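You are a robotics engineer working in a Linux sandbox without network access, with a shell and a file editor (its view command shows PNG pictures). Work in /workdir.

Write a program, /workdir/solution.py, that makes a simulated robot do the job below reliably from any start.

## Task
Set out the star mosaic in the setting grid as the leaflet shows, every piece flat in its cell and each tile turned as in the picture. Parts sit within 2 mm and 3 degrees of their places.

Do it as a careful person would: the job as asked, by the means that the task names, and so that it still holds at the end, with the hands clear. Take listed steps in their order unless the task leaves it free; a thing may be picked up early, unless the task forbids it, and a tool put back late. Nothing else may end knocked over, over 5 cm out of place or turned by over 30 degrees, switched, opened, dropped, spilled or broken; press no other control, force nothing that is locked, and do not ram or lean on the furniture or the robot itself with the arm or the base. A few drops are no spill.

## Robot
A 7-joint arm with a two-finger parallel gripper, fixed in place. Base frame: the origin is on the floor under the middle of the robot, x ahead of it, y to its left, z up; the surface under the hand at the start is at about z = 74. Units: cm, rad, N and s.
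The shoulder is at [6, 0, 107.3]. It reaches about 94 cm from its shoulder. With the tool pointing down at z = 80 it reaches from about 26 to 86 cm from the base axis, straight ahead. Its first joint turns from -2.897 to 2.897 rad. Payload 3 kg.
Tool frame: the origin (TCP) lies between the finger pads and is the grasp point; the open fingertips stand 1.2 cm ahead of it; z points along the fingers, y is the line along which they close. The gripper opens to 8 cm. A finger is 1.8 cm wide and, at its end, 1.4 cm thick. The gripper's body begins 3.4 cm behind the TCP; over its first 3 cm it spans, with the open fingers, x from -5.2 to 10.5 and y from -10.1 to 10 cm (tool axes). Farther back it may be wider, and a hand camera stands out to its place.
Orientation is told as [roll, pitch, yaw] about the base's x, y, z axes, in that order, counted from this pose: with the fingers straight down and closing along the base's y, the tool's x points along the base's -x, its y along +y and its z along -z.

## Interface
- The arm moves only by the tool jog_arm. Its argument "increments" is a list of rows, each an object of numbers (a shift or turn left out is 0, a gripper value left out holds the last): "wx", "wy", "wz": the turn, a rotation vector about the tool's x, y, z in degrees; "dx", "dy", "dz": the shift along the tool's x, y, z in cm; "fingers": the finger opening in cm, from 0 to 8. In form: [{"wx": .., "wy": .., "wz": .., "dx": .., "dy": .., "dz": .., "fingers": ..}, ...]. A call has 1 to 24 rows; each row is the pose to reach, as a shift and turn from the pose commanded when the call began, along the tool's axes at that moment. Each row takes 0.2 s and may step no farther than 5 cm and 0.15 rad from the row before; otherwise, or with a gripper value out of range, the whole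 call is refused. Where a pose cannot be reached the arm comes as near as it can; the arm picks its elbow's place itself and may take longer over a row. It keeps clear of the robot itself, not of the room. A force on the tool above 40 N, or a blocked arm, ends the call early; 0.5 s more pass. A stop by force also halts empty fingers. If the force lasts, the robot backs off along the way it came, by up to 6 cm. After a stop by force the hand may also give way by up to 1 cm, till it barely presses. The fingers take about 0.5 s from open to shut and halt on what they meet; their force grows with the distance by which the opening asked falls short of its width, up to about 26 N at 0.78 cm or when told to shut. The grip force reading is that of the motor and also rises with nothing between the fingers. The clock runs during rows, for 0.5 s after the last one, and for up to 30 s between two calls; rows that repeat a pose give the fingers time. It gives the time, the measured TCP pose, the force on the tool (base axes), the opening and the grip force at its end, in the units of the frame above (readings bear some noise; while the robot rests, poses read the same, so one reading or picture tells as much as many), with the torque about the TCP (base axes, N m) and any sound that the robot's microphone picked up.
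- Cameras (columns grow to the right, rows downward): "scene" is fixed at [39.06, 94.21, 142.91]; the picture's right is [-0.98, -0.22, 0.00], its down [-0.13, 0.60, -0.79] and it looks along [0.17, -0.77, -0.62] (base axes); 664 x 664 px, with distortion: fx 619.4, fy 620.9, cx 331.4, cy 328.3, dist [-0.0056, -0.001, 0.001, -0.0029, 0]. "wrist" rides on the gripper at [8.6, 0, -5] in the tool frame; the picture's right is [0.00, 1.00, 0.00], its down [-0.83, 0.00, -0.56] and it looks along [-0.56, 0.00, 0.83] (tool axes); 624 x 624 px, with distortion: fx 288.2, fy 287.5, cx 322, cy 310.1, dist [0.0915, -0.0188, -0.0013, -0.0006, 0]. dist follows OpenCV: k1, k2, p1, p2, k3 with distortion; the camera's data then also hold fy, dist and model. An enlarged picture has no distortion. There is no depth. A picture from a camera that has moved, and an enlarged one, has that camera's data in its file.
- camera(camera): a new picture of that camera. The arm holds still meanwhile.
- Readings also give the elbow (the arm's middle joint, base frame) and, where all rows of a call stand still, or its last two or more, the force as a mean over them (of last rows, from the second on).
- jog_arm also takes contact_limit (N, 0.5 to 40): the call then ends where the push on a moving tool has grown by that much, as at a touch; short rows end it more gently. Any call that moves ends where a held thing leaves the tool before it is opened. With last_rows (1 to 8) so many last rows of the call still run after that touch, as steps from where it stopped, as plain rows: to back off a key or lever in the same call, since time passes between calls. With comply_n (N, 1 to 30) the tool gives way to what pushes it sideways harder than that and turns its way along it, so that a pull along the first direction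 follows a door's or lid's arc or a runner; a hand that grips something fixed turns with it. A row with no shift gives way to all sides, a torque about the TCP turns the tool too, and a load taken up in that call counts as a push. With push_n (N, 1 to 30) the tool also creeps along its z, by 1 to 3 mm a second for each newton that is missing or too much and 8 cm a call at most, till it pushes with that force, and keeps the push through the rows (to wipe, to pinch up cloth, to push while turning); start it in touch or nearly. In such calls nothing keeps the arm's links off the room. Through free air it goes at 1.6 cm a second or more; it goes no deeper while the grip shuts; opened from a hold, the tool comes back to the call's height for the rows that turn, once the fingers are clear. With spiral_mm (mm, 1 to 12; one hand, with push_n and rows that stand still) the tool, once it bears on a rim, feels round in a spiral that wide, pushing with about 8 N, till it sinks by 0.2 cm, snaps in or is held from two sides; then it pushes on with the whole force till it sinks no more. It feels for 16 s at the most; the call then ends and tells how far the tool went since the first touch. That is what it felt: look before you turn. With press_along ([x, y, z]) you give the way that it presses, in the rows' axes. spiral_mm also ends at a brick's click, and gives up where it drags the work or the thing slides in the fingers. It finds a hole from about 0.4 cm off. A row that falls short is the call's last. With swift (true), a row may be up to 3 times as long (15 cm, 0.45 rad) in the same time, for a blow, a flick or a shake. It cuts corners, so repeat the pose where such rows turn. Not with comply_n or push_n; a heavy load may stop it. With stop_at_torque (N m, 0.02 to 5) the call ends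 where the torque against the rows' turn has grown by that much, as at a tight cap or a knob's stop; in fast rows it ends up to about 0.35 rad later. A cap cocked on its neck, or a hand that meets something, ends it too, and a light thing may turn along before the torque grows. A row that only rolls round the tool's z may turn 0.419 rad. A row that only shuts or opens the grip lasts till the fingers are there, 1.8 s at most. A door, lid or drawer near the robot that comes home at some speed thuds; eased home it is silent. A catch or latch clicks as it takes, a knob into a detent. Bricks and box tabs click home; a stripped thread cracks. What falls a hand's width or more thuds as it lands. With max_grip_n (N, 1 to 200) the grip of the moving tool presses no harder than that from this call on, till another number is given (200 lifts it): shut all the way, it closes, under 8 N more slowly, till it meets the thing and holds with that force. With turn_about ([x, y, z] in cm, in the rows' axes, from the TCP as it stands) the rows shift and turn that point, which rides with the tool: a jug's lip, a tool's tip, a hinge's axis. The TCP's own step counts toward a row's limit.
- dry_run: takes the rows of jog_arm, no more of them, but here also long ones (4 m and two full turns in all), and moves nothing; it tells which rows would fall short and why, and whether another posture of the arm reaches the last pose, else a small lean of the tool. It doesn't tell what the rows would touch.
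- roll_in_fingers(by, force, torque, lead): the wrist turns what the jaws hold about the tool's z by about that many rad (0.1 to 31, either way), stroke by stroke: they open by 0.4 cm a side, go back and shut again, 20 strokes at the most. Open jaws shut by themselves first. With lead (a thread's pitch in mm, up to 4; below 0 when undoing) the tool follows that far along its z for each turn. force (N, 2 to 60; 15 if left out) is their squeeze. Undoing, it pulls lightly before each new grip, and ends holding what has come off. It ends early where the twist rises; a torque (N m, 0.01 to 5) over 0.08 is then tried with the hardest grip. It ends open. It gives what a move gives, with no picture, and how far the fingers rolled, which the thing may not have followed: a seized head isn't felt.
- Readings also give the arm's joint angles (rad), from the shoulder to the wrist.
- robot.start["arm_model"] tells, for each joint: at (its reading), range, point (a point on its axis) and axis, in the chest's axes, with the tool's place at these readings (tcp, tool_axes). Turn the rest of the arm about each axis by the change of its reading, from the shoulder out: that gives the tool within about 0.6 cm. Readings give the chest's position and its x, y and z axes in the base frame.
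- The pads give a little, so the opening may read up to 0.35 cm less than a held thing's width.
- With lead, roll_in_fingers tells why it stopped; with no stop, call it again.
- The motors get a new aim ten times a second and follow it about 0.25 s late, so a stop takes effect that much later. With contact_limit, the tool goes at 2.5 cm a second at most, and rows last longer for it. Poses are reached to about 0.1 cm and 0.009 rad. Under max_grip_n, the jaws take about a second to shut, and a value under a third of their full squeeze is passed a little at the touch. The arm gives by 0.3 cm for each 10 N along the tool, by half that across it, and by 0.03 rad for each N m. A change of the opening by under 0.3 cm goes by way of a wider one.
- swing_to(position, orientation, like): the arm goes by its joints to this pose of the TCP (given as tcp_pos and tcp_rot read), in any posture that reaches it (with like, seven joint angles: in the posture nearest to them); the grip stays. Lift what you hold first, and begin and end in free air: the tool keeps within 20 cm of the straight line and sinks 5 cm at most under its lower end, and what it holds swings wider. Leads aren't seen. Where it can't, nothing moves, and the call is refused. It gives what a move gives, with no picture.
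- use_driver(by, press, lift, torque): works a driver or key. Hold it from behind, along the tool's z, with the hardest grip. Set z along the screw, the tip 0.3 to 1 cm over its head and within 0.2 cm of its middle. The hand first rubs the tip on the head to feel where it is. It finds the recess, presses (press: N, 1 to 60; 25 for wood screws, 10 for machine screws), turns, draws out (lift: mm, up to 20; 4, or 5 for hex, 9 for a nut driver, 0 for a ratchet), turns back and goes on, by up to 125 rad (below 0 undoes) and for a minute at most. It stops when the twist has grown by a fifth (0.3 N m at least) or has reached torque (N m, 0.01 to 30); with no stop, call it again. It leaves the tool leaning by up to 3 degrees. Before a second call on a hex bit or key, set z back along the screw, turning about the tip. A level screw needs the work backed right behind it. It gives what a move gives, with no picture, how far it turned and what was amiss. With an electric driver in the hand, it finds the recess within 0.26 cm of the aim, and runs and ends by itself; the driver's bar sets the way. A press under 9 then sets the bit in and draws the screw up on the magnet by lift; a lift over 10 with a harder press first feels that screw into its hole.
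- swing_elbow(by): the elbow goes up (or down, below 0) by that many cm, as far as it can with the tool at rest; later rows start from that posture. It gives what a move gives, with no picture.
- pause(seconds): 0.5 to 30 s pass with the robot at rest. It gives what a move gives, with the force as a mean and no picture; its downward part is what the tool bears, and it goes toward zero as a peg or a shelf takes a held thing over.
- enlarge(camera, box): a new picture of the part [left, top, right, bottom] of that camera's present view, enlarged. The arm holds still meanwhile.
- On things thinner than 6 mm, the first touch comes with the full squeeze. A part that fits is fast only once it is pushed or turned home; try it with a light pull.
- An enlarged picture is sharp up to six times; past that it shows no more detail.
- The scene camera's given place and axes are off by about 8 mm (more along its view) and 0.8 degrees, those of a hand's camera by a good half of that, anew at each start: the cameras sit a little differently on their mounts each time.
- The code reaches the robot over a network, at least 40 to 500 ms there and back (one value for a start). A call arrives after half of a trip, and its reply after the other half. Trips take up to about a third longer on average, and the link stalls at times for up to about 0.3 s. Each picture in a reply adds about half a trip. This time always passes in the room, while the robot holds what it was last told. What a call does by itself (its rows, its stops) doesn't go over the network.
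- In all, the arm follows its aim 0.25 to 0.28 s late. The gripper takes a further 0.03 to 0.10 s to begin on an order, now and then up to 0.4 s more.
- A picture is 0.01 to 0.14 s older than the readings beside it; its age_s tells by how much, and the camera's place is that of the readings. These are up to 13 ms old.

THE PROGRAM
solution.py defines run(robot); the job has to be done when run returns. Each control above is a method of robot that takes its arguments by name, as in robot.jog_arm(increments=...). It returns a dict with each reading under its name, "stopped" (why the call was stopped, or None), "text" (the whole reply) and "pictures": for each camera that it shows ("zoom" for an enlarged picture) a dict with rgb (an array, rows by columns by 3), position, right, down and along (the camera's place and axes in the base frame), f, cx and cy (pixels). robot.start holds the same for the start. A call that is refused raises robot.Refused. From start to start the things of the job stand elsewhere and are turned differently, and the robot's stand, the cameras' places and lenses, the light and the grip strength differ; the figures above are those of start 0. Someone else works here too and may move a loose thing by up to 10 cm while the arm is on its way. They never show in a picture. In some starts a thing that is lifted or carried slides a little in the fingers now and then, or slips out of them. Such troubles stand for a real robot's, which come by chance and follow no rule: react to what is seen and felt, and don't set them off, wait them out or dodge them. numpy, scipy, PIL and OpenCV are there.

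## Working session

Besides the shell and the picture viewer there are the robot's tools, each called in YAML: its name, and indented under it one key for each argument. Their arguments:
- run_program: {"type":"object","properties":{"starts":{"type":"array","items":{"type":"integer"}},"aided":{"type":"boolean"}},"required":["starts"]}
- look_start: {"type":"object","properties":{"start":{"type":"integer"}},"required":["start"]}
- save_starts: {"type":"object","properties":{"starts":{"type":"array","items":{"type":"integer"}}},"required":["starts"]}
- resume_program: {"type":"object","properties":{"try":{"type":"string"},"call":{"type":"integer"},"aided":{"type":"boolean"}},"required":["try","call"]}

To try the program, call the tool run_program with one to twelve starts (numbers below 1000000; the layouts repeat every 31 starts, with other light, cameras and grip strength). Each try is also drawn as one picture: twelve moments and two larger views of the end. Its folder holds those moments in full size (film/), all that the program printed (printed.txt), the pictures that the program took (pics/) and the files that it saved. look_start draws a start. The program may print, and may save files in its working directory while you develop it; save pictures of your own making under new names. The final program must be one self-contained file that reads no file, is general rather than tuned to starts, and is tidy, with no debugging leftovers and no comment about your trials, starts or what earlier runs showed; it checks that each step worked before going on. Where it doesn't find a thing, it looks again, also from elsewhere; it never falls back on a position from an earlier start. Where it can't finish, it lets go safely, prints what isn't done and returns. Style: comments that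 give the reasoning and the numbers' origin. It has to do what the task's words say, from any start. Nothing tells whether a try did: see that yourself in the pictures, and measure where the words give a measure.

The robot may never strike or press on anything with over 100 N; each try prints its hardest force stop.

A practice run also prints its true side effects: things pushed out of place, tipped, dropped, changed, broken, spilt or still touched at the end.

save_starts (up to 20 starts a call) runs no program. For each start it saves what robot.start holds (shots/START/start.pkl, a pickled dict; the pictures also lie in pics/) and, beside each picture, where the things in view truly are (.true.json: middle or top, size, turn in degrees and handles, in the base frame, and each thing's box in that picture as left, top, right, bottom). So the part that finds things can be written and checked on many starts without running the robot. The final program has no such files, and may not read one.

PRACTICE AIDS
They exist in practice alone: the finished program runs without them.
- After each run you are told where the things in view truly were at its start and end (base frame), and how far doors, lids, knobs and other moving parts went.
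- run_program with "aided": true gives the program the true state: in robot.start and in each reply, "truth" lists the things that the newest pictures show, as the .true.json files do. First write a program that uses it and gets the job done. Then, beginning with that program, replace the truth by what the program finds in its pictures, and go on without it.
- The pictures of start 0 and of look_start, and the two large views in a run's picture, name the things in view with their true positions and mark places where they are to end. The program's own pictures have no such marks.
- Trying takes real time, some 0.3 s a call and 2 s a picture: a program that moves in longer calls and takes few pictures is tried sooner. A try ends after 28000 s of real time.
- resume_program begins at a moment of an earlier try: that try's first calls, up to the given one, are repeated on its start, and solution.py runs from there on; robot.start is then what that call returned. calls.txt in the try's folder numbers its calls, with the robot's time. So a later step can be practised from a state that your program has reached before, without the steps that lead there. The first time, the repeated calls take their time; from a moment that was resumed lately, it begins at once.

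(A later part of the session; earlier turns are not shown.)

```bash
cd /workdir; ls; ls runs | tail -30; wc -l dev/parts/*; cat dev/build.sh
```

```text
dev
pics
runs
shots
solution.py
start0
tmp
trace.txt
016_start46
016_start47
016_start48
017_start39
017_start48
017_start49
017_start50
017_start62
017_start66
017_start71
017_start75
018_start49
018_start63
018_start64
018_start65
018_start67
018_start68
018_start69
018_start70
018_start79
018_start80
019_start72
019_start73
019_start74
019_start76
020_start72
020_start73
020_start74
020_start76
020_start77
  171 dev/parts/1_base.py
  229 dev/parts/2_view.py
  282 dev/parts/3_pieces.py
  148 dev/parts/4_arm.py
  201 dev/parts/5_bench.py
  246 dev/parts/6_plan.py
  501 dev/parts/7_job.py
 1778 total
#!/bin/bash
cd /workdir; cat dev/parts/[1-8]_*.py > dev/sol.py
if [ "$1" = final ]; then cp dev/sol.py solution.py; elif [ -n "$1" ]; then cat dev/sol.py dev/$1.py > solution.py; fi
```

```bash
cd /workdir; cat dev/parts/1_base.py dev/parts/2_view.py
```

```text
"""Sets out the star mosaic in the setting grid, step by step as the leaflet shows.

The hand camera is first calibrated on the grid's four screws and the grid's height is
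felt. Each piece is then looked at from close by, pinched by its top few millimetres (so
that the fingertips stay above the pieces already set), measured in the hand, lowered into
its cell, let go, and checked by sight and by touch. Pieces that the upright hand cannot
reach or grip are first slid or carried to a free spot. Units are cm, rad and N; poses are
4 x 4 matrices.
"""
import itertools
from collections import namedtuple

import cv2
import numpy as np
from scipy import fft, ndimage
from scipy.optimize import least_squares, linprog
from scipy.spatial.transform import Rotation

# The pieces and the grid, measured in enlarged pictures and by touch. A piece's frame
# lies in the middle of its top face, the grid's frame in the middle of its cells' floor.
THICK = 1.0
ROUNDING = 0.12                   # the radius of a piece's edges
HALF = {"sun": (2.4, 2.4), "point": (2.4, 2.4), "diamond": (2.4, 2.4), "strip": (10.2, 0.9)}
COUNTS = {"sun": 4, "point": 8, "diamond": 4, "strip": 4}
SAME_TURNS = {"sun": (0,), "point": (0,), "diamond": (0, 1, 2, 3), "strip": (0, 2)}
SUN_DISC, SUN_RING = 3.47, 3.87   # radii about the tile's (+, +) corner
DIAMOND = 1.07                    # half the red diamond's diagonal
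PITCH = 5.2                       # from rib to rib
RIM = 11.5                        # from the grid's middle to its screws and strip channels
GRID_HALF = 13.1
PLATE = 0.8                       # the cells' floor above the table
RIB = 0.5                         # wedge-shaped, so a cell catches a piece 0.17 off
SCREW = 0.58                      # the screw heads above the cells' floor

# The leaflet: an A3 card that leans back by 30 degrees on a stand.
CARD_HEIGHT, CARD_LEAN = 26.5, np.radians(30)
BOX_DEPTH, BOX_HEIGHT = 11.0, 7.0   # the stock boxes' room, behind the card's foot
TABLE = 74.0                        # as the robot's description gives it; felt exactly later

# The hand (tool axes): the fingers from the robot's description, the rest from pictures.
TIP = 1.2                         # fingertips ahead of the TCP
FINGER_WIDE, FINGER_THICK = 1.8, 1.4
HAND_BOXES = (((-2.2, 2.2), (-10.3, 10.3), (-9.5, -3.4)),     # the fingers' rail
              ((-5.3, 3.2), (-3.0, 3.0), (-10.0, -5.0)),      # its middle
              ((3.2, 10.5), (-2.5, 2.5), (-9.0, -4.0)),       # camera
              ((-7.5, 4.5), (-7.5, 7.5), (-15.0, -11.0)))     # wrist
DOWN = np.diag([-1.0, 1.0, -1.0, 1.0])                        # the tool at zero angles


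class Setback(Exception):
    """A step that didn't work and may be tried anew."""


class Trouble(Exception):
    """Something that keeps the job from going on."""


# ---------------------------------------------------------------- geometry

def pose(at=(0, 0, 0), turn=(0, 0, 0)):
    """The pose with this position and rotation vector."""
    matrix = np.eye(4)
    matrix[:3, :3] = Rotation.from_rotvec(turn).as_matrix()
    matrix[:3, 3] = at
    return matrix


def flat(at, yaw=0.0):
    return pose(at, (0, 0, yaw))


def levelled(matrix):
    return flat(matrix[:3, 3], yaw_of(matrix))


def raised(matrix, height):
    return pose((0, 0, height)) @ matrix


def inverse(matrix):
    return np.linalg.inv(matrix)


def place_points(matrix, points):
    return np.asarray(points, float) @ matrix[:3, :3].T + matrix[:3, 3]


def turn_of(matrix):
    return Rotation.from_matrix(matrix[:3, :3]).as_rotvec()


def yaw_of(matrix):
    return np.arctan2(matrix[1, 0] - matrix[0, 1], matrix[0, 0] + matrix[1, 1])


def tilt_of(matrix):
    return np.arccos(min(1.0, abs(matrix[2, 2])))


def wrap(angle):
    return (angle + np.pi) % (2 * np.pi) - np.pi


def apart(a, b):
    """The level distance between two poses."""
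    return np.hypot(*(a[:2, 3] - b[:2, 3]))


def part_way(start, end, share):
    rest = inverse(start) @ end
    return start @ pose(share * rest[:3, 3], share * turn_of(rest))


def box_points(spans, step=np.inf):
    """Points that fill a box, no farther apart than step (its corners by default)."""
    axes = [np.linspace(a, b, max(2, int(np.ceil((b - a) / step)) + 1)) for a, b in spans]
    return np.stack(np.meshgrid(*axes, indexing="ij"), -1).reshape(-1, 3)


def ramp(value, zero, one):
    return np.clip((value - zero) / (one - zero), 0, 1)


class Piece:
    """A tile or strip. The (+, +) corner is a sun's middle and a point's blue corner."""

    def __init__(self, kind, where, score=0.0, failures=0, doubts=0):
        self.kind, self.pose, self.score = kind, where, score
        self.failures = failures   # grasps and looks that came to nothing
        self.doubts = doubts       # grows with each look that should have shown it and did not

    def points(self, step=np.inf):
        a, b = HALF[self.kind]
        return place_points(self.pose, box_points(((-a, a), (-b, b), (-THICK, 0)), step))

    def top_at(self, points, margin):
        """The height of the top face at these points, or -inf beside it."""
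        normal, middle = self.pose[:3, 2], self.pose[:3, 3]
        level = points[..., :2] - middle[:2]
        rise = -(level @ normal[:2]) / normal[2]
        local = level @ self.pose[:2, :2] + rise[..., None] * self.pose[2, :2]
        over = np.all(np.abs(local) < np.add(HALF[self.kind], margin), -1)
        return np.where(over, middle[2] + rise, -np.inf)


Slot = namedtuple("Slot", "name kind pose")


def mosaic(grid):
    """The places of the pieces, in the order of the leaflet's steps.

    Each step is one piece, repeated in quarter turns about the middle. The suns meet in
    the middle; each point has its blue corner at a corner of the block of suns.
    """
    inner, outer = PITCH / 2, 1.5 * PITCH
    steps = ((2, "sun", inner, inner, 2), (3, "point", outer, inner, 1),
             (4, "point", outer, -inner, 2), (5, "diamond", outer, outer, 0),
             (6, "strip", RIM, 0, 1))
    return [Slot(f"step {step}, {kind} {n + 1}", kind,
                 grid @ flat((0, 0, 0), n * np.pi / 2) @ flat((x, y, THICK), turn * np.pi / 2))
            for step, kind, x, y, turn in steps for n in range(4)]


def misfit(found, wanted, kind):
    """How far a piece is from a pose: level shift, turn, and its corners' worst height."""
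    offset = inverse(wanted) @ found
    turn = min(abs(wrap(yaw_of(offset) - n * np.pi / 2)) for n in SAME_TURNS[kind])
    rise = abs(offset[2, 3]) + np.abs(offset[2, :2]) @ HALF[kind]
    return np.hypot(*offset[:2, 3]), turn, rise


# ---------------------------------------------------------------- pictures

def camera_pose(picture):
    axes = np.array([picture[name] for name in ("right", "down", "along")], float).T
    return pose(picture["position"], Rotation.from_matrix(axes).as_rotvec())


# The hand camera as the robot's description states it, in tool axes.
STATED_MOUNT = pose((8.6, 0, -5.12), Rotation.from_euler("xyz", (-34.2, 0, 90), True).as_rotvec())


class View:
    """A picture, the pose it was taken from, and which of its pixels show the table."""

    def __init__(self, picture, gap=None):
        self.raw, self.gap, self.stated = picture["rgb"], gap, camera_pose(picture)
        self.tool = self.stated @ inverse(STATED_MOUNT)
        self.focal = np.array([picture["f"], picture.get("fy", picture["f"])], float)
        self.centre = np.array([picture["cx"], picture["cy"]]) - 0.5   # from pixel edges to middles
        self.dist = picture.get("dist", np.zeros(5))
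        self.correct(np.eye(4), 1.0)

    def correct(self, mount, balance):
        """Applies the camera's error on its mount and a colour balance."""
        self.camera, self.rgb = self.stated @ mount, (self.raw * balance).astype(np.float32)
        self.clear = np.zeros(self.raw.shape[:2], np.uint8)
        self.clear[2:-2, 2:-2] = 1
        if self.gap is not None:
            self.hide_hand(self.gap)

    def project(self, points, camera=None):
        """The pixels of points; those far outside the field of view go to -1000."""
        local = place_points(inverse(self.camera if camera is None else camera), points)
        depth = np.maximum(local[..., 2], 1e-3)
        x, y = local[..., 0] / depth, local[..., 1] / depth
        r2 = x * x + y * y
        k1, k2, p1, p2, k3 = self.dist
        radial = 1 + r2 * (k1 + r2 * (k2 + r2 * k3))
        bent = np.stack([x * radial + 2 * p1 * x * y + p2 * (r2 + 2 * x * x),
                         y * radial + p1 * (r2 + 2 * y * y) + 2 * p2 * x * y], -1)
        return np.where(r2[..., None] < 3.5, bent * self.focal + self.centre, -1000.0)

    def hide(self, points):
        """Marks the pixels that the convex hull of these points covers."""
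        pixels = self.project(points)
        pixels = pixels[pixels[:, 0] != -1000.0]
        if len(pixels) > 2:
            cv2.fillConvexPoly(self.clear, cv2.convexHull(np.int32(pixels)), 0)

    def hide_hand(self, gap):
        for side in (-1, 1):
            pad = ((-1.0, 1.0), (gap / 2 + 0.03, gap / 2 + 1.55), (-1.0, TIP + 0.1))
            root = ((-1.3, 1.3), (gap / 2 + 0.2, gap / 2 + 3.0), (-3.6, -2.2))
            neck = ((-1.1, 1.1), (gap / 2 + 0.1, gap / 2 + 1.8), (-1.0, -0.6))
            for boxes in ((pad,), (neck, root)):
                corners = np.vstack([box_points(box) for box in boxes]) * (1, side, 1)
                self.hide(place_points(self.tool, corners))
        self.hide(place_points(self.tool, box_points(((-3, 2.2), (-10, 10), (-7, -3.3)), 1.0)))

    def sample(self, pixels, image=None):
        """The colours at a 2-D array of pixels, and whether each is in clear view."""
        pixels = pixels.astype(np.float32)
        colours = cv2.remap(self.rgb if image is None else image, pixels, None, cv2.INTER_LINEAR)
        return colours, cv2.remap(self.clear, pixels, None, cv2.INTER_NEAREST) > 0


class Map:
    """A view as seen from straight above: the plane of a frame, to scale.

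    Rows run along the frame's x and columns along its y.
    """

    def __init__(self, view, frame, half, scale):
        self.frame, self.scale = frame, scale
        self.middle = np.round(np.multiply(half, scale) * np.ones(2)).astype(int)
        index = np.stack(np.indices(2 * self.middle + 1), -1)
        self.points = self.point(index)
        # Smoothing first keeps fine grain from folding into the coarser map.
        distance = np.linalg.norm(view.camera[:3, 3] - frame[:3, 3])
        blur = 0.35 * view.focal[0] / distance / scale
        image = cv2.GaussianBlur(view.rgb, (0, 0), blur) if blur > 0.5 else view.rgb
        self.rgb, self.seen = view.sample(view.project(self.points), image)
        self.light = self.rgb.mean(-1) + 2
        red, green, blue = np.moveaxis(self.rgb + 2, -1, 0)
        self.warm, self.red = (red - blue) / (red + blue), (red - green) / (red + green)

    def point(self, index):
        level = (np.asarray(index) - self.middle) / self.scale
        return level @ self.frame[:3, :2].T + self.frame[:3, 3]

    def stencil(self, radius, yaw):
        """The x and y of a template's pixels, in a frame turned by yaw against the map's."""
        count = int(np.ceil(radius * self.scale))
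        u, v = (np.indices((2 * count + 1,) * 2) - count) / self.scale
        return u * np.cos(yaw) + v * np.sin(yaw), v * np.cos(yaw) - u * np.sin(yaw)


def correlator(image, radius):
    """A function that slides a centred template (up to this radius) over the image."""
    shape = [fft.next_fast_len(size + 2 * radius + 1, True) for size in image.shape]
    spectrum = fft.rfft2(image.astype(np.float32), shape)

    def correlate(template):
        start = template.shape[0] // 2
        product = spectrum * fft.rfft2(template[::-1, ::-1].astype(np.float32), shape)
        whole = fft.irfft2(product, shape)
        return whole[start:start + image.shape[0], start:start + image.shape[1]]
    return correlate


def unit_sum(weights):
    return weights / weights.sum()


# ---------------------------------------------------------------- the grid and the leaflet

def find_grid(view, frame, half, yaws):
    """The likeliest pose of the empty grid in a frame's plane, and its score (0 to 1).

    It is told by its colour (a grey square on wood) and by its dark lines together.
    """
    top = Map(view, frame, half, 4.0)
    shade = np.log(top.light)
    lines = cv2.morphologyEx(shade, cv2.MORPH_BLACKHAT, np.ones((5, 5), np.uint8))
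    inside = ndimage.binary_erosion(top.seen, iterations=2)
    radius = 23.0
    lines_at = correlator(ramp(lines, 0.02, 0.2) * inside, int(radius * top.scale))
    # Under any colour cast the wood is warmer than the grid by about 0.35.
    grey = (0.2 - np.clip(top.warm, -0.15, 0.5)) / 0.35
    grey_at = correlator(grey * top.seen, int(radius * top.scale))
    best = (-1.0, frame)
    for yaw in yaws:
        x, y = top.stencil(radius, yaw)
        out = np.maximum(abs(x), abs(y))
        off_rib = np.minimum(*(abs((v + PITCH / 2) % PITCH - PITCH / 2) for v in (x, y)))
        field = out < 2 * PITCH + 0.5
        ribs = unit_sum(field * ramp(off_rib, 0.45, 0.1)) - unit_sum(field * (off_rib > 0.8))
        square = unit_sum(out < GRID_HALF) - unit_sum(abs(out - GRID_HALF - 1.5) < 1.2)
        score = np.sqrt(np.clip(lines_at(ribs), 0, 1) * np.clip(grey_at(square), 0, 1))
        index = np.unravel_index(score.argmax(), score.shape)
        if score[index] > best[0]:
            best = (score[index], flat(top.point(index), yaw_of(frame) + yaw))
    return best


def screw_points(grid):
    return place_points(grid, [(x, y, SCREW) for x in (-RIM, RIM) for y in (-RIM, RIM)])


def find_screw(view, point, radius):
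    """The pixel of the dark socket in a screw's head near this point, or None."""
    top = Map(view, flat(point), radius + 0.7, 50.0)
    if not top.seen.all():
        return None
    shade, blob = np.log(top.light), 0
    for size in (0.13 * top.scale, 0.2 * top.scale):
        xx, yy, xy = (ndimage.gaussian_filter(shade, size, order) * size ** 2
                      for order in ((2, 0), (0, 2), (1, 1)))
        blob = blob + np.maximum(xx * yy - xy ** 2, 0) * (xx > 0)
    blob[np.linalg.norm(top.points - point, axis=-1) > radius] = 0
    index = np.unravel_index(blob.argmax(), blob.shape)
    if blob[index] < 3e-4:
        return None
    return view.project(top.point(ndimage.center_of_mass(np.maximum(blob - 0.8 * blob[index], 0))))


def sight_screws(views, grids, radius):
    """The screws that each view shows within radius of where its grid has them."""
    return [(v, s, pixel) for v, (view, grid) in enumerate(zip(views, grids))
            for s, point in enumerate(screw_points(grid))
            if (pixel := find_screw(view, point, radius)) is not None]


def calibrate(views, sights, grid, floor=None):
    """The hand camera's true place on its mount and the grid's pose, from sights of the screws.

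    A sight is (view number, screw number, pixel). Upright views cannot tell the camera's
    height on the hand from the grid's height: a felt floor settles that. Also returns
    each sight's error in pixels.
    """
    def unpack(x):
        return pose(x[:3], x[3:6]), grid @ flat(x[6:9], x[9])

    def pixel_errors(x):
        mount, found = unpack(x)
        screws = screw_points(found)
        return np.array([views[v].project(screws[s], views[v].stated @ mount) - pixel
                         for v, s, pixel in sights]).reshape(-1, 2)

    def residuals(x):
        # A sight is good to 0.2 px, the mount as stated to 0.6 cm and 0.012 rad.
        height = 0.0 if floor is None else (grid[2, 3] + x[8] - floor) / 0.005
        return np.r_[(pixel_errors(x) * trust[:, None]).ravel() / 0.2,
                     x[:6] / np.repeat((0.6, 0.012), 3), height]

    x, trust = np.zeros(10), np.ones(len(sights))
    for outlier in (4.0, 2.0, 1.0, 0.5, 0.5, 0.5):
        x = least_squares(residuals, x, x_scale="jac").x
        errors = np.linalg.norm(pixel_errors(x), axis=1)
        trust = 1 / (1 + (errors / outlier) ** 2)
    return (*unpack(x), errors)


def find_card(view, table):
    """The middle of the leaflet's foot (x pointing behind it) and half its width, or None.

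    table is the grid's frame at the table's height; the card stands beyond the grid.
    """
    # The map begins 2 beyond the grid, whose rim is nearly as pale as the card.
    top = Map(view, table @ pose((GRID_HALF + 11, 0, 0)), (9, 36), 6.0)
    white = top.seen & (abs(top.warm) < 0.16) & (top.light > 1.15 * np.median(top.light[:8]))
    # Tiles are narrower than 8 cm, so only the card's blank lower margin holds such a line.
    white = cv2.morphologyEx(white.astype(np.uint8), cv2.MORPH_OPEN,
                             np.ones((2, int(8 * top.scale) | 1), np.uint8))
    columns = np.flatnonzero(white.any(0))
    if len(columns) < 30 * top.scale:
        return None
    rows = white[:, columns].argmax(0).astype(float)
    middle = abs(columns - np.median(columns)) < 15 * top.scale
    line = least_squares(lambda k: k[0] * columns[middle] + k[1] - rows[middle],
                         (0.0, np.median(rows)), loss="cauchy").x
    foot = columns[abs(np.polyval(line, columns) - rows) < 0.7 * top.scale]
    ends = top.point([(np.polyval(line, c), c) for c in (foot.min(), foot.max())])
    along = ends[1] - ends[0]
    if not 41 < np.linalg.norm(along) < 46:   # A3 is 42 wide; less means that an end is hidden
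        return None
    return flat(ends.mean(0), np.arctan2(-along[0], along[1])), np.linalg.norm(along) / 2
```

```bash
cd /workdir; cat dev/parts/3_pieces.py
```

```text
# ---------------------------------------------------------------- the pieces

# Colours as they come out once the picture is balanced on the grid's grey.
GREY = 130.0
BLUE, ORANGE, CREAM, RED = np.array([(40, 62, 125), (181, 130, 35), (205, 192, 172), (154, 69, 43)])
ANY = np.zeros(3)

# How freely a fit may shift and turn a piece, along and about the piece's own axes.
LYING = np.array([1, 1, 1e-4, 1e-5, 1e-5, 0.3])
SUNK = np.array([0.03, 0.03, 1, 1e-5, 1e-5, 0.01])
FREE = np.array([1, 1, 1, 0.2, 0.2, 0.3])


def colour_classes(top):
    """How much each pixel of a map looks like each glaze, from 0 to 1.

    Balanced, warm is 0.3 on wood, 0 on the grid, 0.1 on cream, 0.7 on orange and -0.5 on
    blue; red is 0.15 on wood and 0.37 on red. Cream is 2.2 times as light as wood, the
    grid 1.4 times and a strip 0.4 times. The limits leave room for shadow and glare.
    """
    wood = top.seen & (abs(top.warm - 0.3) < 0.08) & (top.red < 0.2)
    grey = top.seen & (abs(top.warm) < 0.04)
    levels = np.r_[top.light[wood], top.light[grey] / 1.4]
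    light = top.light / (np.median(levels) if len(levels) else GREY / 1.4)
    neutral = ramp(top.warm, 0.22, 0.15) * ramp(top.warm, -0.2, -0.1)
    tinted = np.maximum(ramp(top.warm, 0.015, 0.055), ramp(light, 1.7, 2.0))
    yellowish = ramp(top.warm, 0.38, 0.5) * ramp(top.red, 0.3, 0.25)
    classes = {"blue": ramp(top.warm, -0.06, -0.22),
               "orange": yellowish * ramp(light, 0.5, 0.8),
               "red": ramp(top.red, 0.18, 0.26),
               "cream": neutral * tinted * ramp(light, 0.9, 1.25),
               "black": neutral * (0.45 + 0.55 * ramp(light, 0.95, 0.65))}
    return {name: share * top.seen for name, share in classes.items()}


def pattern(kind, x, y):
    """Where a piece shows which glaze, and a band just round it."""
    a, b = HALF[kind]
    out = np.maximum(abs(x) - a, abs(y) - b)
    face = ramp(out, 0.0, -0.25)
    if kind == "sun":
        radius = np.hypot(x - a, y - b)
        parts = {"orange": radius < SUN_DISC - 0.1, "blue": radius > SUN_RING + 0.1}
    elif kind == "point":
        parts = {"blue": x + y > 0.15, "cream": x + y < -0.15}
    elif kind == "diamond":
        parts = {"red": abs(x) + abs(y) < DIAMOND - 0.15, "cream": abs(x) + abs(y) > DIAMOND + 0.2}
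    else:
        parts = {"black": True}
    # A strip's side is as black as its top, so the band keeps farther off.
    near = 0.6 if kind == "strip" else 0.15
    band = (out > near) & (out < near + 0.6)
    return {name: face * part for name, part in parts.items()}, band


def spot_pieces(view, frame, half, kinds):
    """Pieces whose top lies near a frame's plane, by their patterns; good to about 0.3 cm."""
    top = Map(view, frame, half, 4.0)
    radius = int(13 * top.scale)
    shares = {name: correlator(share, radius) for name, share in colour_classes(top).items()}
    found = []
    for kind in kinds:
        period = 2 * np.pi / len(SAME_TURNS[kind])
        yaws = np.arange(0, period, np.radians(2.5 if kind == "strip" else 7.5))
        scores = np.ones((len(yaws), *top.seen.shape), np.float32)
        for score, yaw in zip(scores, yaws):
            parts, band = pattern(kind, *top.stencil(np.hypot(*HALF[kind]) + 1.6, yaw))
            # A glaze should end at the outline, and for a strip that is all there is to go by.
            outside = (0.9 if kind == "strip" else 0.35) * unit_sum(band)
            for name, part in parts.items():
                score *= np.clip(shares[name](unit_sum(part) - outside), 0, 1) ** (1 / len(parts))
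        peaks = (scores == ndimage.maximum_filter(scores, 9, mode="wrap")) & (scores > 0.4)
        found += [Piece(kind, flat(top.point((row, column)), yaw_of(frame) + yaws[turn]),
                        scores[turn, row, column]) for turn, row, column in np.argwhere(peaks)]
    return found


def overlap(a, b):
    """Whether two finds claim the same room, so that only one of them can be true.

    Strips may lie across each other, and a clear find may lie on a piece of another kind.
    """
    under, top = sorted((a, b), key=lambda piece: piece.pose[2, 3])
    crossed = a.kind == b.kind == "strip" and misfit(a.pose, b.pose, a.kind)[1] > 0.2
    stacked = a.kind != b.kind and top.score > 0.7 and (top.pose - under.pose)[2, 3] > 0.3
    tops = (a.top_at(b.pose[:3, 3], 0.6), b.top_at(a.pose[:3, 3], 0.6))
    return np.isfinite(tops).any() and not crossed and not stacked


def same_piece(a, b, within):
    shift, turn, _ = misfit(a.pose, b.pose, a.kind)
    return a.kind == b.kind and shift < within and turn < 0.15


def distinct(pieces):
    """The pieces, best first, without those that overlap a better one."""
    kept = []
    for piece in sorted(pieces, key=lambda piece: -piece.score):
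        if not any(overlap(piece, other) for other in kept):
            kept.append(piece)
    return kept


def edges(kind, eye):
    """Points on the edges that an eye sees, all in the piece's frame.

    Returns the points, their tangents, the change of colour towards the tangent's left
    (zero where any will do) and the number of the edge each lies on: 0 to 3 are the
    outline, 1 and 3 being a strip's ends.
    """
    a, b = HALF[kind]
    lines = []

    def line(start, end, z, change):
        start, end = np.r_[start, z], np.r_[end, z]
        length = np.linalg.norm(end - start)
        count = int(np.clip(length / 0.25, 8, 36))
        share = np.linspace(0.25 / length, 1 - 0.25 / length, count)[:, None]
        tangents = np.tile((end - start) / length, (count, 1))
        lines.append((start + share * (end - start), tangents, change))

    corners = np.array([(a, b), (-a, b), (-a, -b), (a, -b)])
    for start, end in zip(corners, np.roll(corners, -1, 0)):
        middle = (start + end) / 2
        outward = middle / np.linalg.norm(middle)
        slant = np.arctan2((eye[:2] - middle) @ outward, abs(eye[2]))
        # The line of sight grazes a rounded edge inside the sharp corner. On a black strip
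        # the edge also mirrors what lies behind, as if it were 2.5 times as round.
        inset = ROUNDING * (1 + (abs(np.sin(slant)) - 1) / np.cos(slant)) * outward
        if kind != "strip":
            line(start - inset * (slant < 0), end - inset * (slant < 0), 0, ANY)
        elif slant >= 0:
            line(start, end, -THICK, ANY)   # its side is as black as its top
        elif slant > -1.15:
            line(start - 2.5 * inset, end - 2.5 * inset, 0, ANY)
        else:
            lines.append((np.zeros((0, 3)), np.zeros((0, 3)), ANY))   # too grazing to be trusted
    if kind == "point":
        line((-a, b), (a, -b), 0, BLUE - CREAM)
    elif kind == "diamond":
        tips = DIAMOND * np.array([(1, 0), (0, 1), (-1, 0), (0, -1)])
        for start, end in zip(tips, np.roll(tips, -1, 0)):
            line(start, end, 0, RED - CREAM)
    elif kind == "sun":
        angle = np.linspace(np.pi + 0.1, 1.5 * np.pi - 0.1, 18)
        ray = np.c_[np.cos(angle), np.sin(angle), 0 * angle]
        for radius, change in ((SUN_DISC, ORANGE - CREAM), (SUN_RING, CREAM - BLUE)):
            lines.append(((*HALF[kind], 0) + radius * ray, np.cross((0, 0, 1), ray), change))
    counts = [len(points) for points, _, _ in lines]
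    return (np.vstack([points for points, _, _ in lines]), np.vstack([way for _, way, _ in lines]),
            np.repeat([change for _, _, change in lines], counts, 0),
            np.repeat(np.arange(len(lines)), counts))


Trace = namedtuple("Trace", "points normals pixels strength scale line")


def trace_edges(view, kind, where, window):
    """Where the picture shows a piece's edges, searched within window cm across each."""
    points, tangents, changes, line = edges(kind, (inverse(where) @ view.camera)[:3, 3])
    world = place_points(where, points)
    pixels = view.project(world)
    along = view.project(place_points(where, points + 0.08 * tangents)) - pixels
    # Pictures run clockwise, so the tangent's left on the top face is (dy, -dx) there.
    normals = along[:, ::-1] * (1, -1) / (np.linalg.norm(along, axis=1, keepdims=True) + 1e-9)
    lefts = np.cross((0, 0, 1), tangents)
    aside = view.project(place_points(where, points + 0.08 * lefts)) - pixels
    scale = np.maximum(np.sum(aside * normals, 1) / 0.08,
                       0.7 * view.focal[0] / np.linalg.norm(world - view.camera[:3, 3], axis=1))
    scale = np.minimum(scale, 80.0)
    reach = np.maximum(window * scale, 2.0)
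    step = max(0.5, reach.max() / 24)
    count = int(np.ceil((reach.max() + 3) / step))
    offsets = np.arange(-count, count + 1) * step
    across = pixels[:, None] + offsets[:, None] * normals[:, None]
    samples = [view.sample(across + shift * along[:, None]) for shift in (-1.5, -0.5, 0.5, 1.5)]
    colours = np.mean([colour for colour, _ in samples], 0)
    seen = np.all([clear for _, clear in samples], 0)
    blur = max(1.0, 0.012 * np.median(scale), step)
    slope = ndimage.gaussian_filter1d(colours, blur / step, 1, order=1) * 2.5 * blur / step
    slope /= ndimage.gaussian_filter1d(colours.mean(-1), 2 * blur / step, 1)[..., None] + 30
    size = np.linalg.norm(changes, axis=1, keepdims=True)
    strength = np.where(size > 0, np.einsum("ijk,ik->ij", slope, changes / (size + 1e-9)),
                        np.linalg.norm(slope, axis=-1))
    strength *= ndimage.minimum_filter1d(seen, 2 * int(2 / step + 0.5) + 1, 1)
    peak = np.zeros(strength.shape, bool)
    peak[:, 1:-1] = (strength[:, 1:-1] > strength[:, :-2]) & (strength[:, 1:-1] >= strength[:, 2:])
    off = abs(offsets / reach[:, None])
    merit = np.sqrt(np.maximum(strength, 0)) * np.where(off <= 1, 1 - 0.7 * off ** 2, 0) * peak
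    at = np.clip(merit.argmax(1), 1, 2 * count - 1)
    rows = np.arange(len(at))
    before, here, after = (strength[rows, at + shift] for shift in (-1, 0, 1))
    bend = np.minimum(before - 2 * here + after, -1e-9)
    between = np.clip(0.5 * (before - after) / bend, -0.5, 0.5)   # the top of a parabola
    pixels = pixels + (offsets[at] + between * step)[:, None] * normals
    keep = np.all(seen | (abs(offsets) > 3), 1)
    return Trace(*(values[keep] for values in
                   (points, normals, pixels, here * (merit[rows, at] > 0), scale, line)))


def fit_piece(view, kind, start, spread, windows=(0.5, 0.3, 0.15, 0.1)):
    """Fits a piece's edges to a picture. Its score is the share of them that were met."""
    def errors(x):
        pixels = view.project(place_points(moved(x), trace.points))
        return np.sum((pixels - trace.pixels) * trace.normals, 1)

    def moved(x):
        return start @ pose(x[:3], x[3:])

    x, unsure = np.zeros(6), 0.035
    if kind == "strip":
        # Highlights make its edges twice as unsure as a tile's; they hardly tell depth or roll.
        unsure, spread = 0.07, spread * (1, 1, 0.1, 0.03, 0.1, 1)
    for window in windows:
        trace = trace_edges(view, kind, moved(x), max(window, 3 * unsure))
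        if len(trace.points) < 30:
            return Piece(kind, start, 0.0)
        # Steps under 6 % of the brightness are grain, and no edge is better than 0.7 px.
        trust = ramp(trace.strength, 0.06, 0.25)
        noise = np.maximum(unsure * trace.scale, 0.7)
        for _ in range(3):
            error = errors(x)
            slopes = np.stack([(errors(x + 1e-4 * unit) - error) / 1e-4 for unit in np.eye(6)], 1)
            stray = error / np.maximum(noise, 0.3 * window * trace.scale)
            weight = trust / noise ** 2 / (1 + stray ** 2) ** 2
            normal = slopes.T @ (weight[:, None] * slopes) + np.diag(spread ** -2.0)
            x -= np.linalg.solve(normal, slopes.T @ (weight * error) + x / spread ** 2)
    return Piece(kind, moved(x), fit_score(kind, trace, abs(errors(x)) / noise))


def fit_score(kind, trace, strays):
    """The geometric mean, over groups of edges that each must show, of the share that does."""
    met = ramp(trace.strength, 0.05, 0.1) * ramp(strays, 2.0, 1.0)
    lines = np.flatnonzero(np.bincount(trace.line) > 3)
    if kind == "strip":
        # Only an end tells where along its line a strip lies. It outdoes the wood's grain.
        end_met = ramp(trace.strength, 0.15, 0.3) * ramp(strays, 3.0, 2.0)
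        met = np.where(trace.line % 2, end_met, met)
        # A neighbour may hide the foot of its long side.
        met = np.maximum(met, 0.4 * (trace.line % 2 == 0) * (trace.points[:, 2] < 0))
        groups = [lines[lines == n] for n in lines] + [[]] * (not any(lines % 2))
    else:
        # The glaze's edges count as much as the outline: they tell a tile's kind and turn.
        groups = [lines[lines < 4], lines[lines >= 4]]
    shares = [np.mean([met[trace.line == n].mean() for n in group] or 0.0) for group in groups]
    return np.prod(shares) ** (1 / len(shares))


def likeliest(fits):
    """The best of some fits. A strip's outline may fit a higher pose too, so that counts less."""
    return max(fits, key=lambda fit: fit.score - 0.25 * (fit.kind == "strip") * fit.pose[2, 3])


def looks_black(view, where):
    """Whether a strip lies here rather than blue tiles or grey grid, which have like edges."""
    top = Map(view, where, np.subtract(HALF["strip"], 0.3), 4.0)
    return (top.seen.any() and np.percentile(top.light[top.seen], 40) < 0.5 * GREY
            and np.mean(top.warm[top.seen] < -0.25) < 0.05)


def fit_riding(view, slot, near, height):
    """The best fit of a piece that rides on its cell, or near a pose, at about this height."""
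    shifts = np.arange(-3, 3.1, 0.6) if slot.kind == "strip" else (-0.5, 0, 0.5)
    places = [near] + [slot.pose @ pose((shift, 0, 0)) for shift in shifts]
    return likeliest(fit_piece(view, slot.kind, raised(where, height - where[2, 3]), FREE)
                     for where in places)


def find_at_cell(view, slot, near):
    """A slot's piece, seated there or riding on what is round the cell, or None."""
    fit = fit_piece(view, slot.kind, slot.pose, LYING, (0.3, 0.15, 0.1))
    if fit.score < 0.75 or apart(fit.pose, slot.pose) > 0.12:
        level = slot.pose[2, 3]
        riding = fit_riding(view, slot, near, np.clip(near[2, 3], level + RIB / 2, level + THICK))
        fit = riding if riding.score > fit.score + 0.1 else fit
    if fit.score > 0.45 and same_piece(fit, slot, 3.5):
        return fit
    if slot.kind == "strip" and looks_black(view, slot.pose):
        return Piece(slot.kind, slot.pose)   # its edges are lost in shadow: touch has to tell
    return None
```

```bash
cd /workdir; cat dev/parts/4_arm.py dev/parts/5_bench.py
```

```text
# ---------------------------------------------------------------- the arm

# The last joint lets the upright hand turn this far from the arm's own direction.
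YAW_RANGE = (-1.8, 3.4)
SLIDE = 13   # the longest slide: it has to fit into one call


def tool_pose(reply):
    return pose(reply["tcp_pos"], Rotation.from_euler("xyz", reply["tcp_rot"]).as_rotvec()) @ DOWN


def upright(at, yaw):
    return flat(at, yaw) @ DOWN


class Arm:
    """Moves the tool between poses in the base frame.

    Rows count from the commanded pose, which no reading gives, so it is kept in aim.
    """

    def __init__(self, robot):
        self.robot = robot
        self.read(robot.start)
        self.aim = self.tool
        self.shoulder = np.add(robot.start["chest position"], robot.start["arm_model"]["point"][1])

    def read(self, reply):
        self.tool, self.gap = tool_pose(reply), reply["finger_gap"]
        self.joints = np.array(reply["joint angles"])

    def bearing(self, where):
        return np.arctan2(*(where[:2, 3] - self.shoulder[:2])[::-1])

    def wrist_turn(self, tool):
        """The tool's yaw from the arm's direction, counted so that it never crosses the stop."""
        middle = np.mean(YAW_RANGE)
        return middle + wrap(yaw_of(tool @ DOWN) - self.bearing(tool) - middle)

    def spare_reach(self, tool):
        """How much farther the arm could stretch, from the lengths in its model.

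        The sixth joint lies 20.7 behind the TCP and 8.8 to the side, at most 71.4 from
        the shoulder.
        """
        way = tool[:3, 3] - self.shoulder
        along = way @ tool[:3, 2]
        return 71.4 - np.hypot(along - 20.7, np.sqrt(way @ way - along ** 2) - 8.8)

    def reaches(self, tool):
        return self.spare_reach(tool) > 0.3 and YAW_RANGE[0] < self.wrist_turn(tool) < YAW_RANGE[1]

    def glide(self, start, end, step, turn=0.14, eased=True):
        """The poses of a straight move in steps up to these; yaw and lean change apart."""
        def parts(tool):
            yaw = self.bearing(tool) + self.wrist_turn(tool)
            return np.r_[tool[:3, 3], turn_of(tool @ DOWN @ flat((0, 0, 0), -yaw)), yaw]

        first, change = parts(start), parts(end) - parts(start)
        steps = max(np.linalg.norm(change[:3]) / step,
                    (np.linalg.norm(change[3:6]) + abs(change[6])) / turn, 0.1)
        # The eased move is 1.5 times as fast as its mean at its fastest.
        shares = np.linspace(0, 1, int(np.ceil(steps * (1.5 if eased else 1))) + 1)[1:]
        if eased:
            shares = shares ** 2 * (3 - 2 * shares)
        return [pose(x[:3], x[3:6]) @ upright((0, 0, 0), x[6])
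                for x in first + shares[:, None] * change]

    def rows(self, poses):
        names = ("dx", "dy", "dz", "wx", "wy", "wz")
        return [dict(zip(names, np.r_[offset[:3, 3], np.degrees(turn_of(offset))].tolist()))
                for offset in inverse(self.aim) @ np.array(poses)]

    def can_pass(self, stations):
        """Whether the robot itself finds the way through these poses within reach."""
        for turn in (0.5, 0.8, 1.2, 2.0):
            poses = [p for start, end in zip([self.aim] + stations, stations)
                     for p in self.glide(start, end, 30 * turn, turn, eased=False)]
            if len(poses) <= 24:
                break
        try:
            return "would fall short" not in self.robot.dry_run(increments=self.rows(poses))
        except self.robot.Refused:
            return False

    def follow(self, poses, fingers=None, **options):
        """Runs through poses. Returns whether a touch ended that, under a contact limit."""
        for first in range(0, len(poses), 24):
            part = poses[first:first + 24]
            rows = self.rows(part)
            if fingers is not None:
                rows[0]["fingers"] = float(np.clip(fingers, 0, 8))
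            try:
                reply = self.robot.jog_arm(increments=rows, **options)
            except self.robot.Refused as refusal:
                raise Setback(f"a move was refused: {refusal}")
            self.read(reply)
            stopped = reply["stopped"]
            if stopped and "row's line" in stopped:
                way = part[-1][:3, 3] - self.aim[:3, 3]
                share = (self.tool[:3, 3] - self.aim[:3, 3]) @ way / (way @ way + 1e-9)
                self.aim = part_way(self.aim, part[-1], np.clip(share, -0.5, 1.5))
                return True
            if stopped or "out of reach" in reply["text"]:
                self.aim = self.tool
                raise Setback(stopped or "a pose was out of reach")
            self.aim = part[-1]
        return False

    def move(self, target, step=2.0, fingers=None):
        self.follow(self.glide(self.aim, target, step), fingers)

    def feel(self, target, limit=3.0):
        """Creeps to a pose, or till it touches; 0.1 a row keeps the overshoot to a few newtons."""
        return self.follow(self.glide(self.aim, target, 0.1, eased=False), contact_limit=limit)

    def drag(self, shift):
        """Shifts the fingertips sideways while they bear down with 4 N on what they touch."""
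        poses = self.glide(self.aim, pose(shift) @ self.aim, SLIDE / 21.5, eased=False)
        self.follow([self.aim] * 2 + poses, push_n=4, press_along=(-self.aim[2, :3]).tolist())
        self.aim = self.tool

    def set_fingers(self, gap):
        self.follow([self.aim] * 2, gap)

    def take_bearings(self):
        """Draws aim towards the reading, in free air. Every stop leaves it a little unsure.

        Friction alone holds the tool up to 0.3 off its aim, so less is only partly believed.
        """
        far = np.linalg.norm((self.tool - self.aim)[:3, 3]) > 0.35
        self.aim = part_way(self.aim, self.tool, 0.9 if far else 0.25)

    def is_twisted(self):
        """Whether the elbow has gone far to a side, or the forearm has rolled over."""
        return abs(self.joints[2]) > 1.0 or abs(self.joints[4]) > 1.5

    def unwind(self, target):
        """Swings the empty hand to an upright pose, in the arm's plain elbow-up posture."""
        like = np.array([self.bearing(target), 0.2, 0, 2.1, 0, 0.8, -self.wrist_turn(target)])
        try:
            self.read(self.robot.swing_to(position=target[:3, 3].tolist(), like=like.tolist(),
                                          orientation=[0.0, 0.0, float(yaw_of(target @ DOWN))]))
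        except self.robot.Refused as refusal:
            raise Setback(f"a swing was refused: {refusal}")
        self.aim = self.tool


# ---------------------------------------------------------------- what is known of the table

def box_edges(spans, step):
    points = box_points(spans, step)
    return points[np.sum((points == points.min(0)) | (points == points.max(0)), 1) >= 2]


BODY = np.vstack([box_edges(box, 1.0) for box in HAND_BOXES])


def fingertips(gap):
    spans = ((-FINGER_WIDE / 2, FINGER_WIDE / 2), (gap / 2, gap / 2 + FINGER_THICK), (TIP, TIP))
    tip = box_points(spans, 0.5)
    return np.unique(np.vstack([tip, tip * (1, -1, 1)]), axis=0)


def slid_to(where, eye, height):
    """A pose moved along an eye's line of sight to another height."""
    sight = where[:3, 3] - eye[:3, 3]
    return pose(sight * (height - where[2, 3]) / sight[2]) @ where


def is_near(piece, view):
    """Within 25 a tile looks 2 px wider for each cm that it lies higher, and is seldom missed."""
    return np.linalg.norm((piece.pose - view.camera)[:3, 3]) < 25


def lookalikes(find, eye, height):
    """Where a find may lie at this height. A strip's ends are hard to spot among other things."""
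    shifts = (0, -0.8, 0.8, -1.6, 1.6, -2.4, 2.4) if find.kind == "strip" else (0,)
    return [slid_to(find.pose @ pose((shift, 0, 0)), eye, height) for shift in shifts]


class Bench:
    """The grid, the leaflet, the loose pieces and those already set."""

    def __init__(self, grid, card, card_half):
        self.grid, self.card, self.card_half = grid, card, card_half
        self.table = grid[2, 3] - PLATE
        self.loose, self.seated = [], {}

    def card_points(self):
        slope = box_points(((0, 0), (-self.card_half, self.card_half), (0, CARD_HEIGHT)), 2.0)
        slope[:, 0] = slope[:, 2] * np.tan(CARD_LEAN)
        return place_points(self.card, slope)

    def mark_spots(self):
        """Notes where pieces may be put down: the box round those found is surely table."""
        places = place_points(inverse(self.grid), [self.grid[:3, 3]] +
                              [piece.pose[:3, 3] for piece in self.loose if piece.score > 0.6])
        spans = (*zip(places.min(0)[:2], places.max(0)[:2]), (THICK - PLATE,) * 2)
        self.spots = place_points(self.grid, np.unique(box_points(spans, 1.5), axis=0))

    def over_grid(self, points, margin):
        local = place_points(inverse(self.grid), points)
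        return np.abs(local[..., :2]).max(-1) < GRID_HALF + margin

    def surface(self, points, margin, skip=()):
        """The height of whatever lies under these points, or within margin of them."""
        height = np.where(self.over_grid(points, margin), self.grid[2, 3] + RIB, self.table)
        for piece in [*self.loose, *self.seated.values()]:
            if piece not in skip:
                height = np.maximum(height, piece.top_at(points, margin))
        behind, along, _ = np.moveaxis(place_points(inverse(self.card), points), -1, 0)
        card = np.clip(behind / np.tan(CARD_LEAN), 0, CARD_HEIGHT)
        card = np.where(abs(along) < self.card_half + 0.7, card, 0)
        return np.maximum(height, self.table + np.maximum(card, BOX_HEIGHT * (behind > BOX_DEPTH)))

    def room(self, tools, points, margin, skip=()):
        """How high points of the tool stay above everything, at each of these poses."""
        world = np.array([place_points(tool, points) for tool in tools])
        return np.min(world[..., 2] - self.surface(world, margin, skip), -1)

    def lies_flat(self, piece):
        return abs(piece.pose[2, 3] - self.table - THICK) < 0.1 and tilt_of(piece.pose) < 0.02

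    def loose_of(self, kind):
        return [piece for piece in self.loose if piece.kind == kind]

    def seated_of(self, kind):
        return [piece for piece in self.seated.values() if piece.kind == kind]

    def is_credible(self, piece):
        """Ribs and shadows can look like a propped piece, so a faint one has to be missing."""
        known = [other for other in self.loose_of(piece.kind)
                 if self.lies_flat(other) and other.score > 0.75 and not other.doubts]
        missing = len(known + self.seated_of(piece.kind)) < COUNTS[piece.kind]
        return piece.doubts < 3 and (missing or self.lies_flat(piece) or piece.score > 0.8)

    def pieces_at(self, points, margin):
        return {piece for piece in self.loose if np.isfinite(piece.top_at(points, margin)).any()}

    def pieces_on(self, piece):
        return {other for other in self.pieces_at(piece.points(1.0), -0.2)
                if other.pose[2, 3] > piece.pose[2, 3] + 0.3}

    def rested(self, kind, where):
        """The lowest pose at this place in which a piece lies on top of all that is there."""
        a, b = HALF[kind]
        level, base = levelled(where), box_points(((-a, a), (-b, b), (1, 1)), 0.6)
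        find = Piece(kind, where)
        itself = [piece for piece in self.loose_of(kind) if same_piece(piece, find, 3)
                  or overlap(piece, find) and apart(piece.pose, where) < 1.5]
        under = self.surface(place_points(level, base), -0.1, itself)
        plane = linprog((0, 0, 1), -base, -under, bounds=((-0.4, 0.4), (-0.4, 0.4), (None, None))).x
        return raised(level, plane[2] + THICK - where[2, 3]) @ pose(turn=(plane[1], -plane[0], 0))

    def measure(self, view, rough):
        """The exact pose of a find. A piece lies flat on the table unless something props it."""
        lying = self.measure_level(view, rough, self.table + THICK)
        if lying.score > 0.75:
            return lying
        propped = self.measure_propped(view, rough)
        if is_near(rough, view):
            stacked = self.measure_level(view, rough, self.table + 2 * THICK)   # on what it hides
            propped = stacked if stacked.score > max(0.85, propped.score - 0.03) else propped
        return propped if propped.score > max(0.6, lying.score + 0.15) else lying

    def measure_level(self, view, rough, top):
        """A fit of a find as lying level beside the grid, with its top at this height.

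        What was spotted may be the piece's side and shadow as well as its top. Among so many
        starts some fit by chance, so only a clear fit outdoes the first one.
        """
        fits = []
        for depth in (0, THICK / 2, THICK):
            for guess in lookalikes(rough, view.camera, top - depth):
                start = Piece(rough.kind, levelled(raised(guess, depth)))
                on_grid = self.over_grid(start.points(2.0), -0.5).any()
                fits.append(start if on_grid else fit_piece(view, rough.kind, start.pose, LYING))
                if fits[-1].score > 0.85:
                    return fits[-1]
        return fits[0]

    def measure_propped(self, view, rough):
        """The best fit of a find among the poses in which other things would hold it up."""
        def can_rest(where):
            # Between the ribs a piece may lie up to their height lower.
            sunk = 0.2 + RIB * self.over_grid(Piece(kind, where).points(2.0), 0).any()
            top = self.rested(kind, where)[2, 3]
            return top > self.table + THICK + 0.2 and -0.3 < top - where[2, 3] < sunk

        kind, starts = rough.kind, [rough.pose]
        for height in self.table + np.arange(1.5, 3.1, 0.3):
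            rests = (self.rested(kind, guess) for guess in lookalikes(rough, view.camera, height))
            starts += [raised(rest, height - rest[2, 3]) for rest in rests]
        fits = [fit_piece(view, kind, start, FREE) for start in starts if can_rest(start)]
        fits = [fit for fit in fits if fit.score > 0.5 and tilt_of(fit.pose) < 0.5
                and can_rest(fit.pose) and (kind != "strip" or looks_black(view, fit.pose))]
        if not fits:
            return Piece(kind, rough.pose)
        best = likeliest(fits)
        # One picture tells depth poorly. What lies under the piece tells it better.
        height = self.rested(kind, best.pose)[2, 3]
        rest = self.rested(kind, slid_to(best.pose, view.camera, height))
        settled = fit_piece(view, kind, rest, LYING)
        agrees = settled.score > best.score - 0.03 and abs((rest - best.pose)[2, 3]) < 0.45
        return settled if agrees else best

    def scan(self, view, centre, half, on_grid=False):
        """Brings the loose pieces round a point up to date with a view. Returns those seen."""
        frame = flat((*centre[:2], self.table + THICK), yaw_of(self.grid))

        def in_view(piece):
            top = piece.points(1.2)
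            top = top[top[:, 2] >= np.median(top[:, 2])]
            sight = view.camera[:3, 3] - piece.pose[:3, 3]
            return (np.all(np.abs((inverse(frame) @ piece.pose)[:2, 3]) < np.subtract(half, 2))
                    and sight[2] > 0.45 * np.linalg.norm(sight)
                    and view.sample(view.project(top)[None])[1].mean() > 0.85)

        kinds = [kind for kind in HALF if len(self.seated_of(kind)) < COUNTS[kind]]
        finds = [find for find in spot_pieces(view, frame, half, kinds)
                 if not self.over_grid(find.pose[:3, 3], 0)]
        if on_grid:
            for piece in self.seated_of("strip"):
                view.hide(piece.points(2.0))   # black on black shows no edges
            finds += spot_pieces(view, raised(self.grid, RIB + THICK), GRID_HALF + 6, kinds)
        # Glare may hide a known piece's colours, but hardly its edges.
        known = [piece for piece in self.loose if in_view(piece)]
        finds = distinct([find for find in finds if not self.is_seated(find, view)])
        finds = [find for find in finds
                 if in_view(find) and not any(same_piece(find, piece, 0.4) for piece in known)]
        fits = [self.measure(view, piece) for piece in known + finds]
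        fits = distinct([fit for fit in fits if fit.score > 0.5 and not self.is_seated(fit, view)])
        for fit in fits:
            fit.failures = max([old.failures for old in self.loose_of(fit.kind)
                                if overlap(old, fit)], default=0)
        others = [old for old in self.loose if not any(overlap(old, fit) for fit in fits)]
        self.loose = fits + others
        for piece in set(others) & set(known):
            piece.doubts += is_near(piece, view) and not self.pieces_on(piece)
        self.loose = [piece for piece in self.loose if self.is_credible(piece)]
        return fits

    def is_seated(self, find, view):
        """Whether a find is a seated piece. To one eye that may seem to lie higher than it does."""
        lowered = Piece(find.kind, slid_to(find.pose, view.camera, self.grid[2, 3] + THICK))
        return any(same_piece(lowered, piece, 0.6) for piece in self.seated.values())
```

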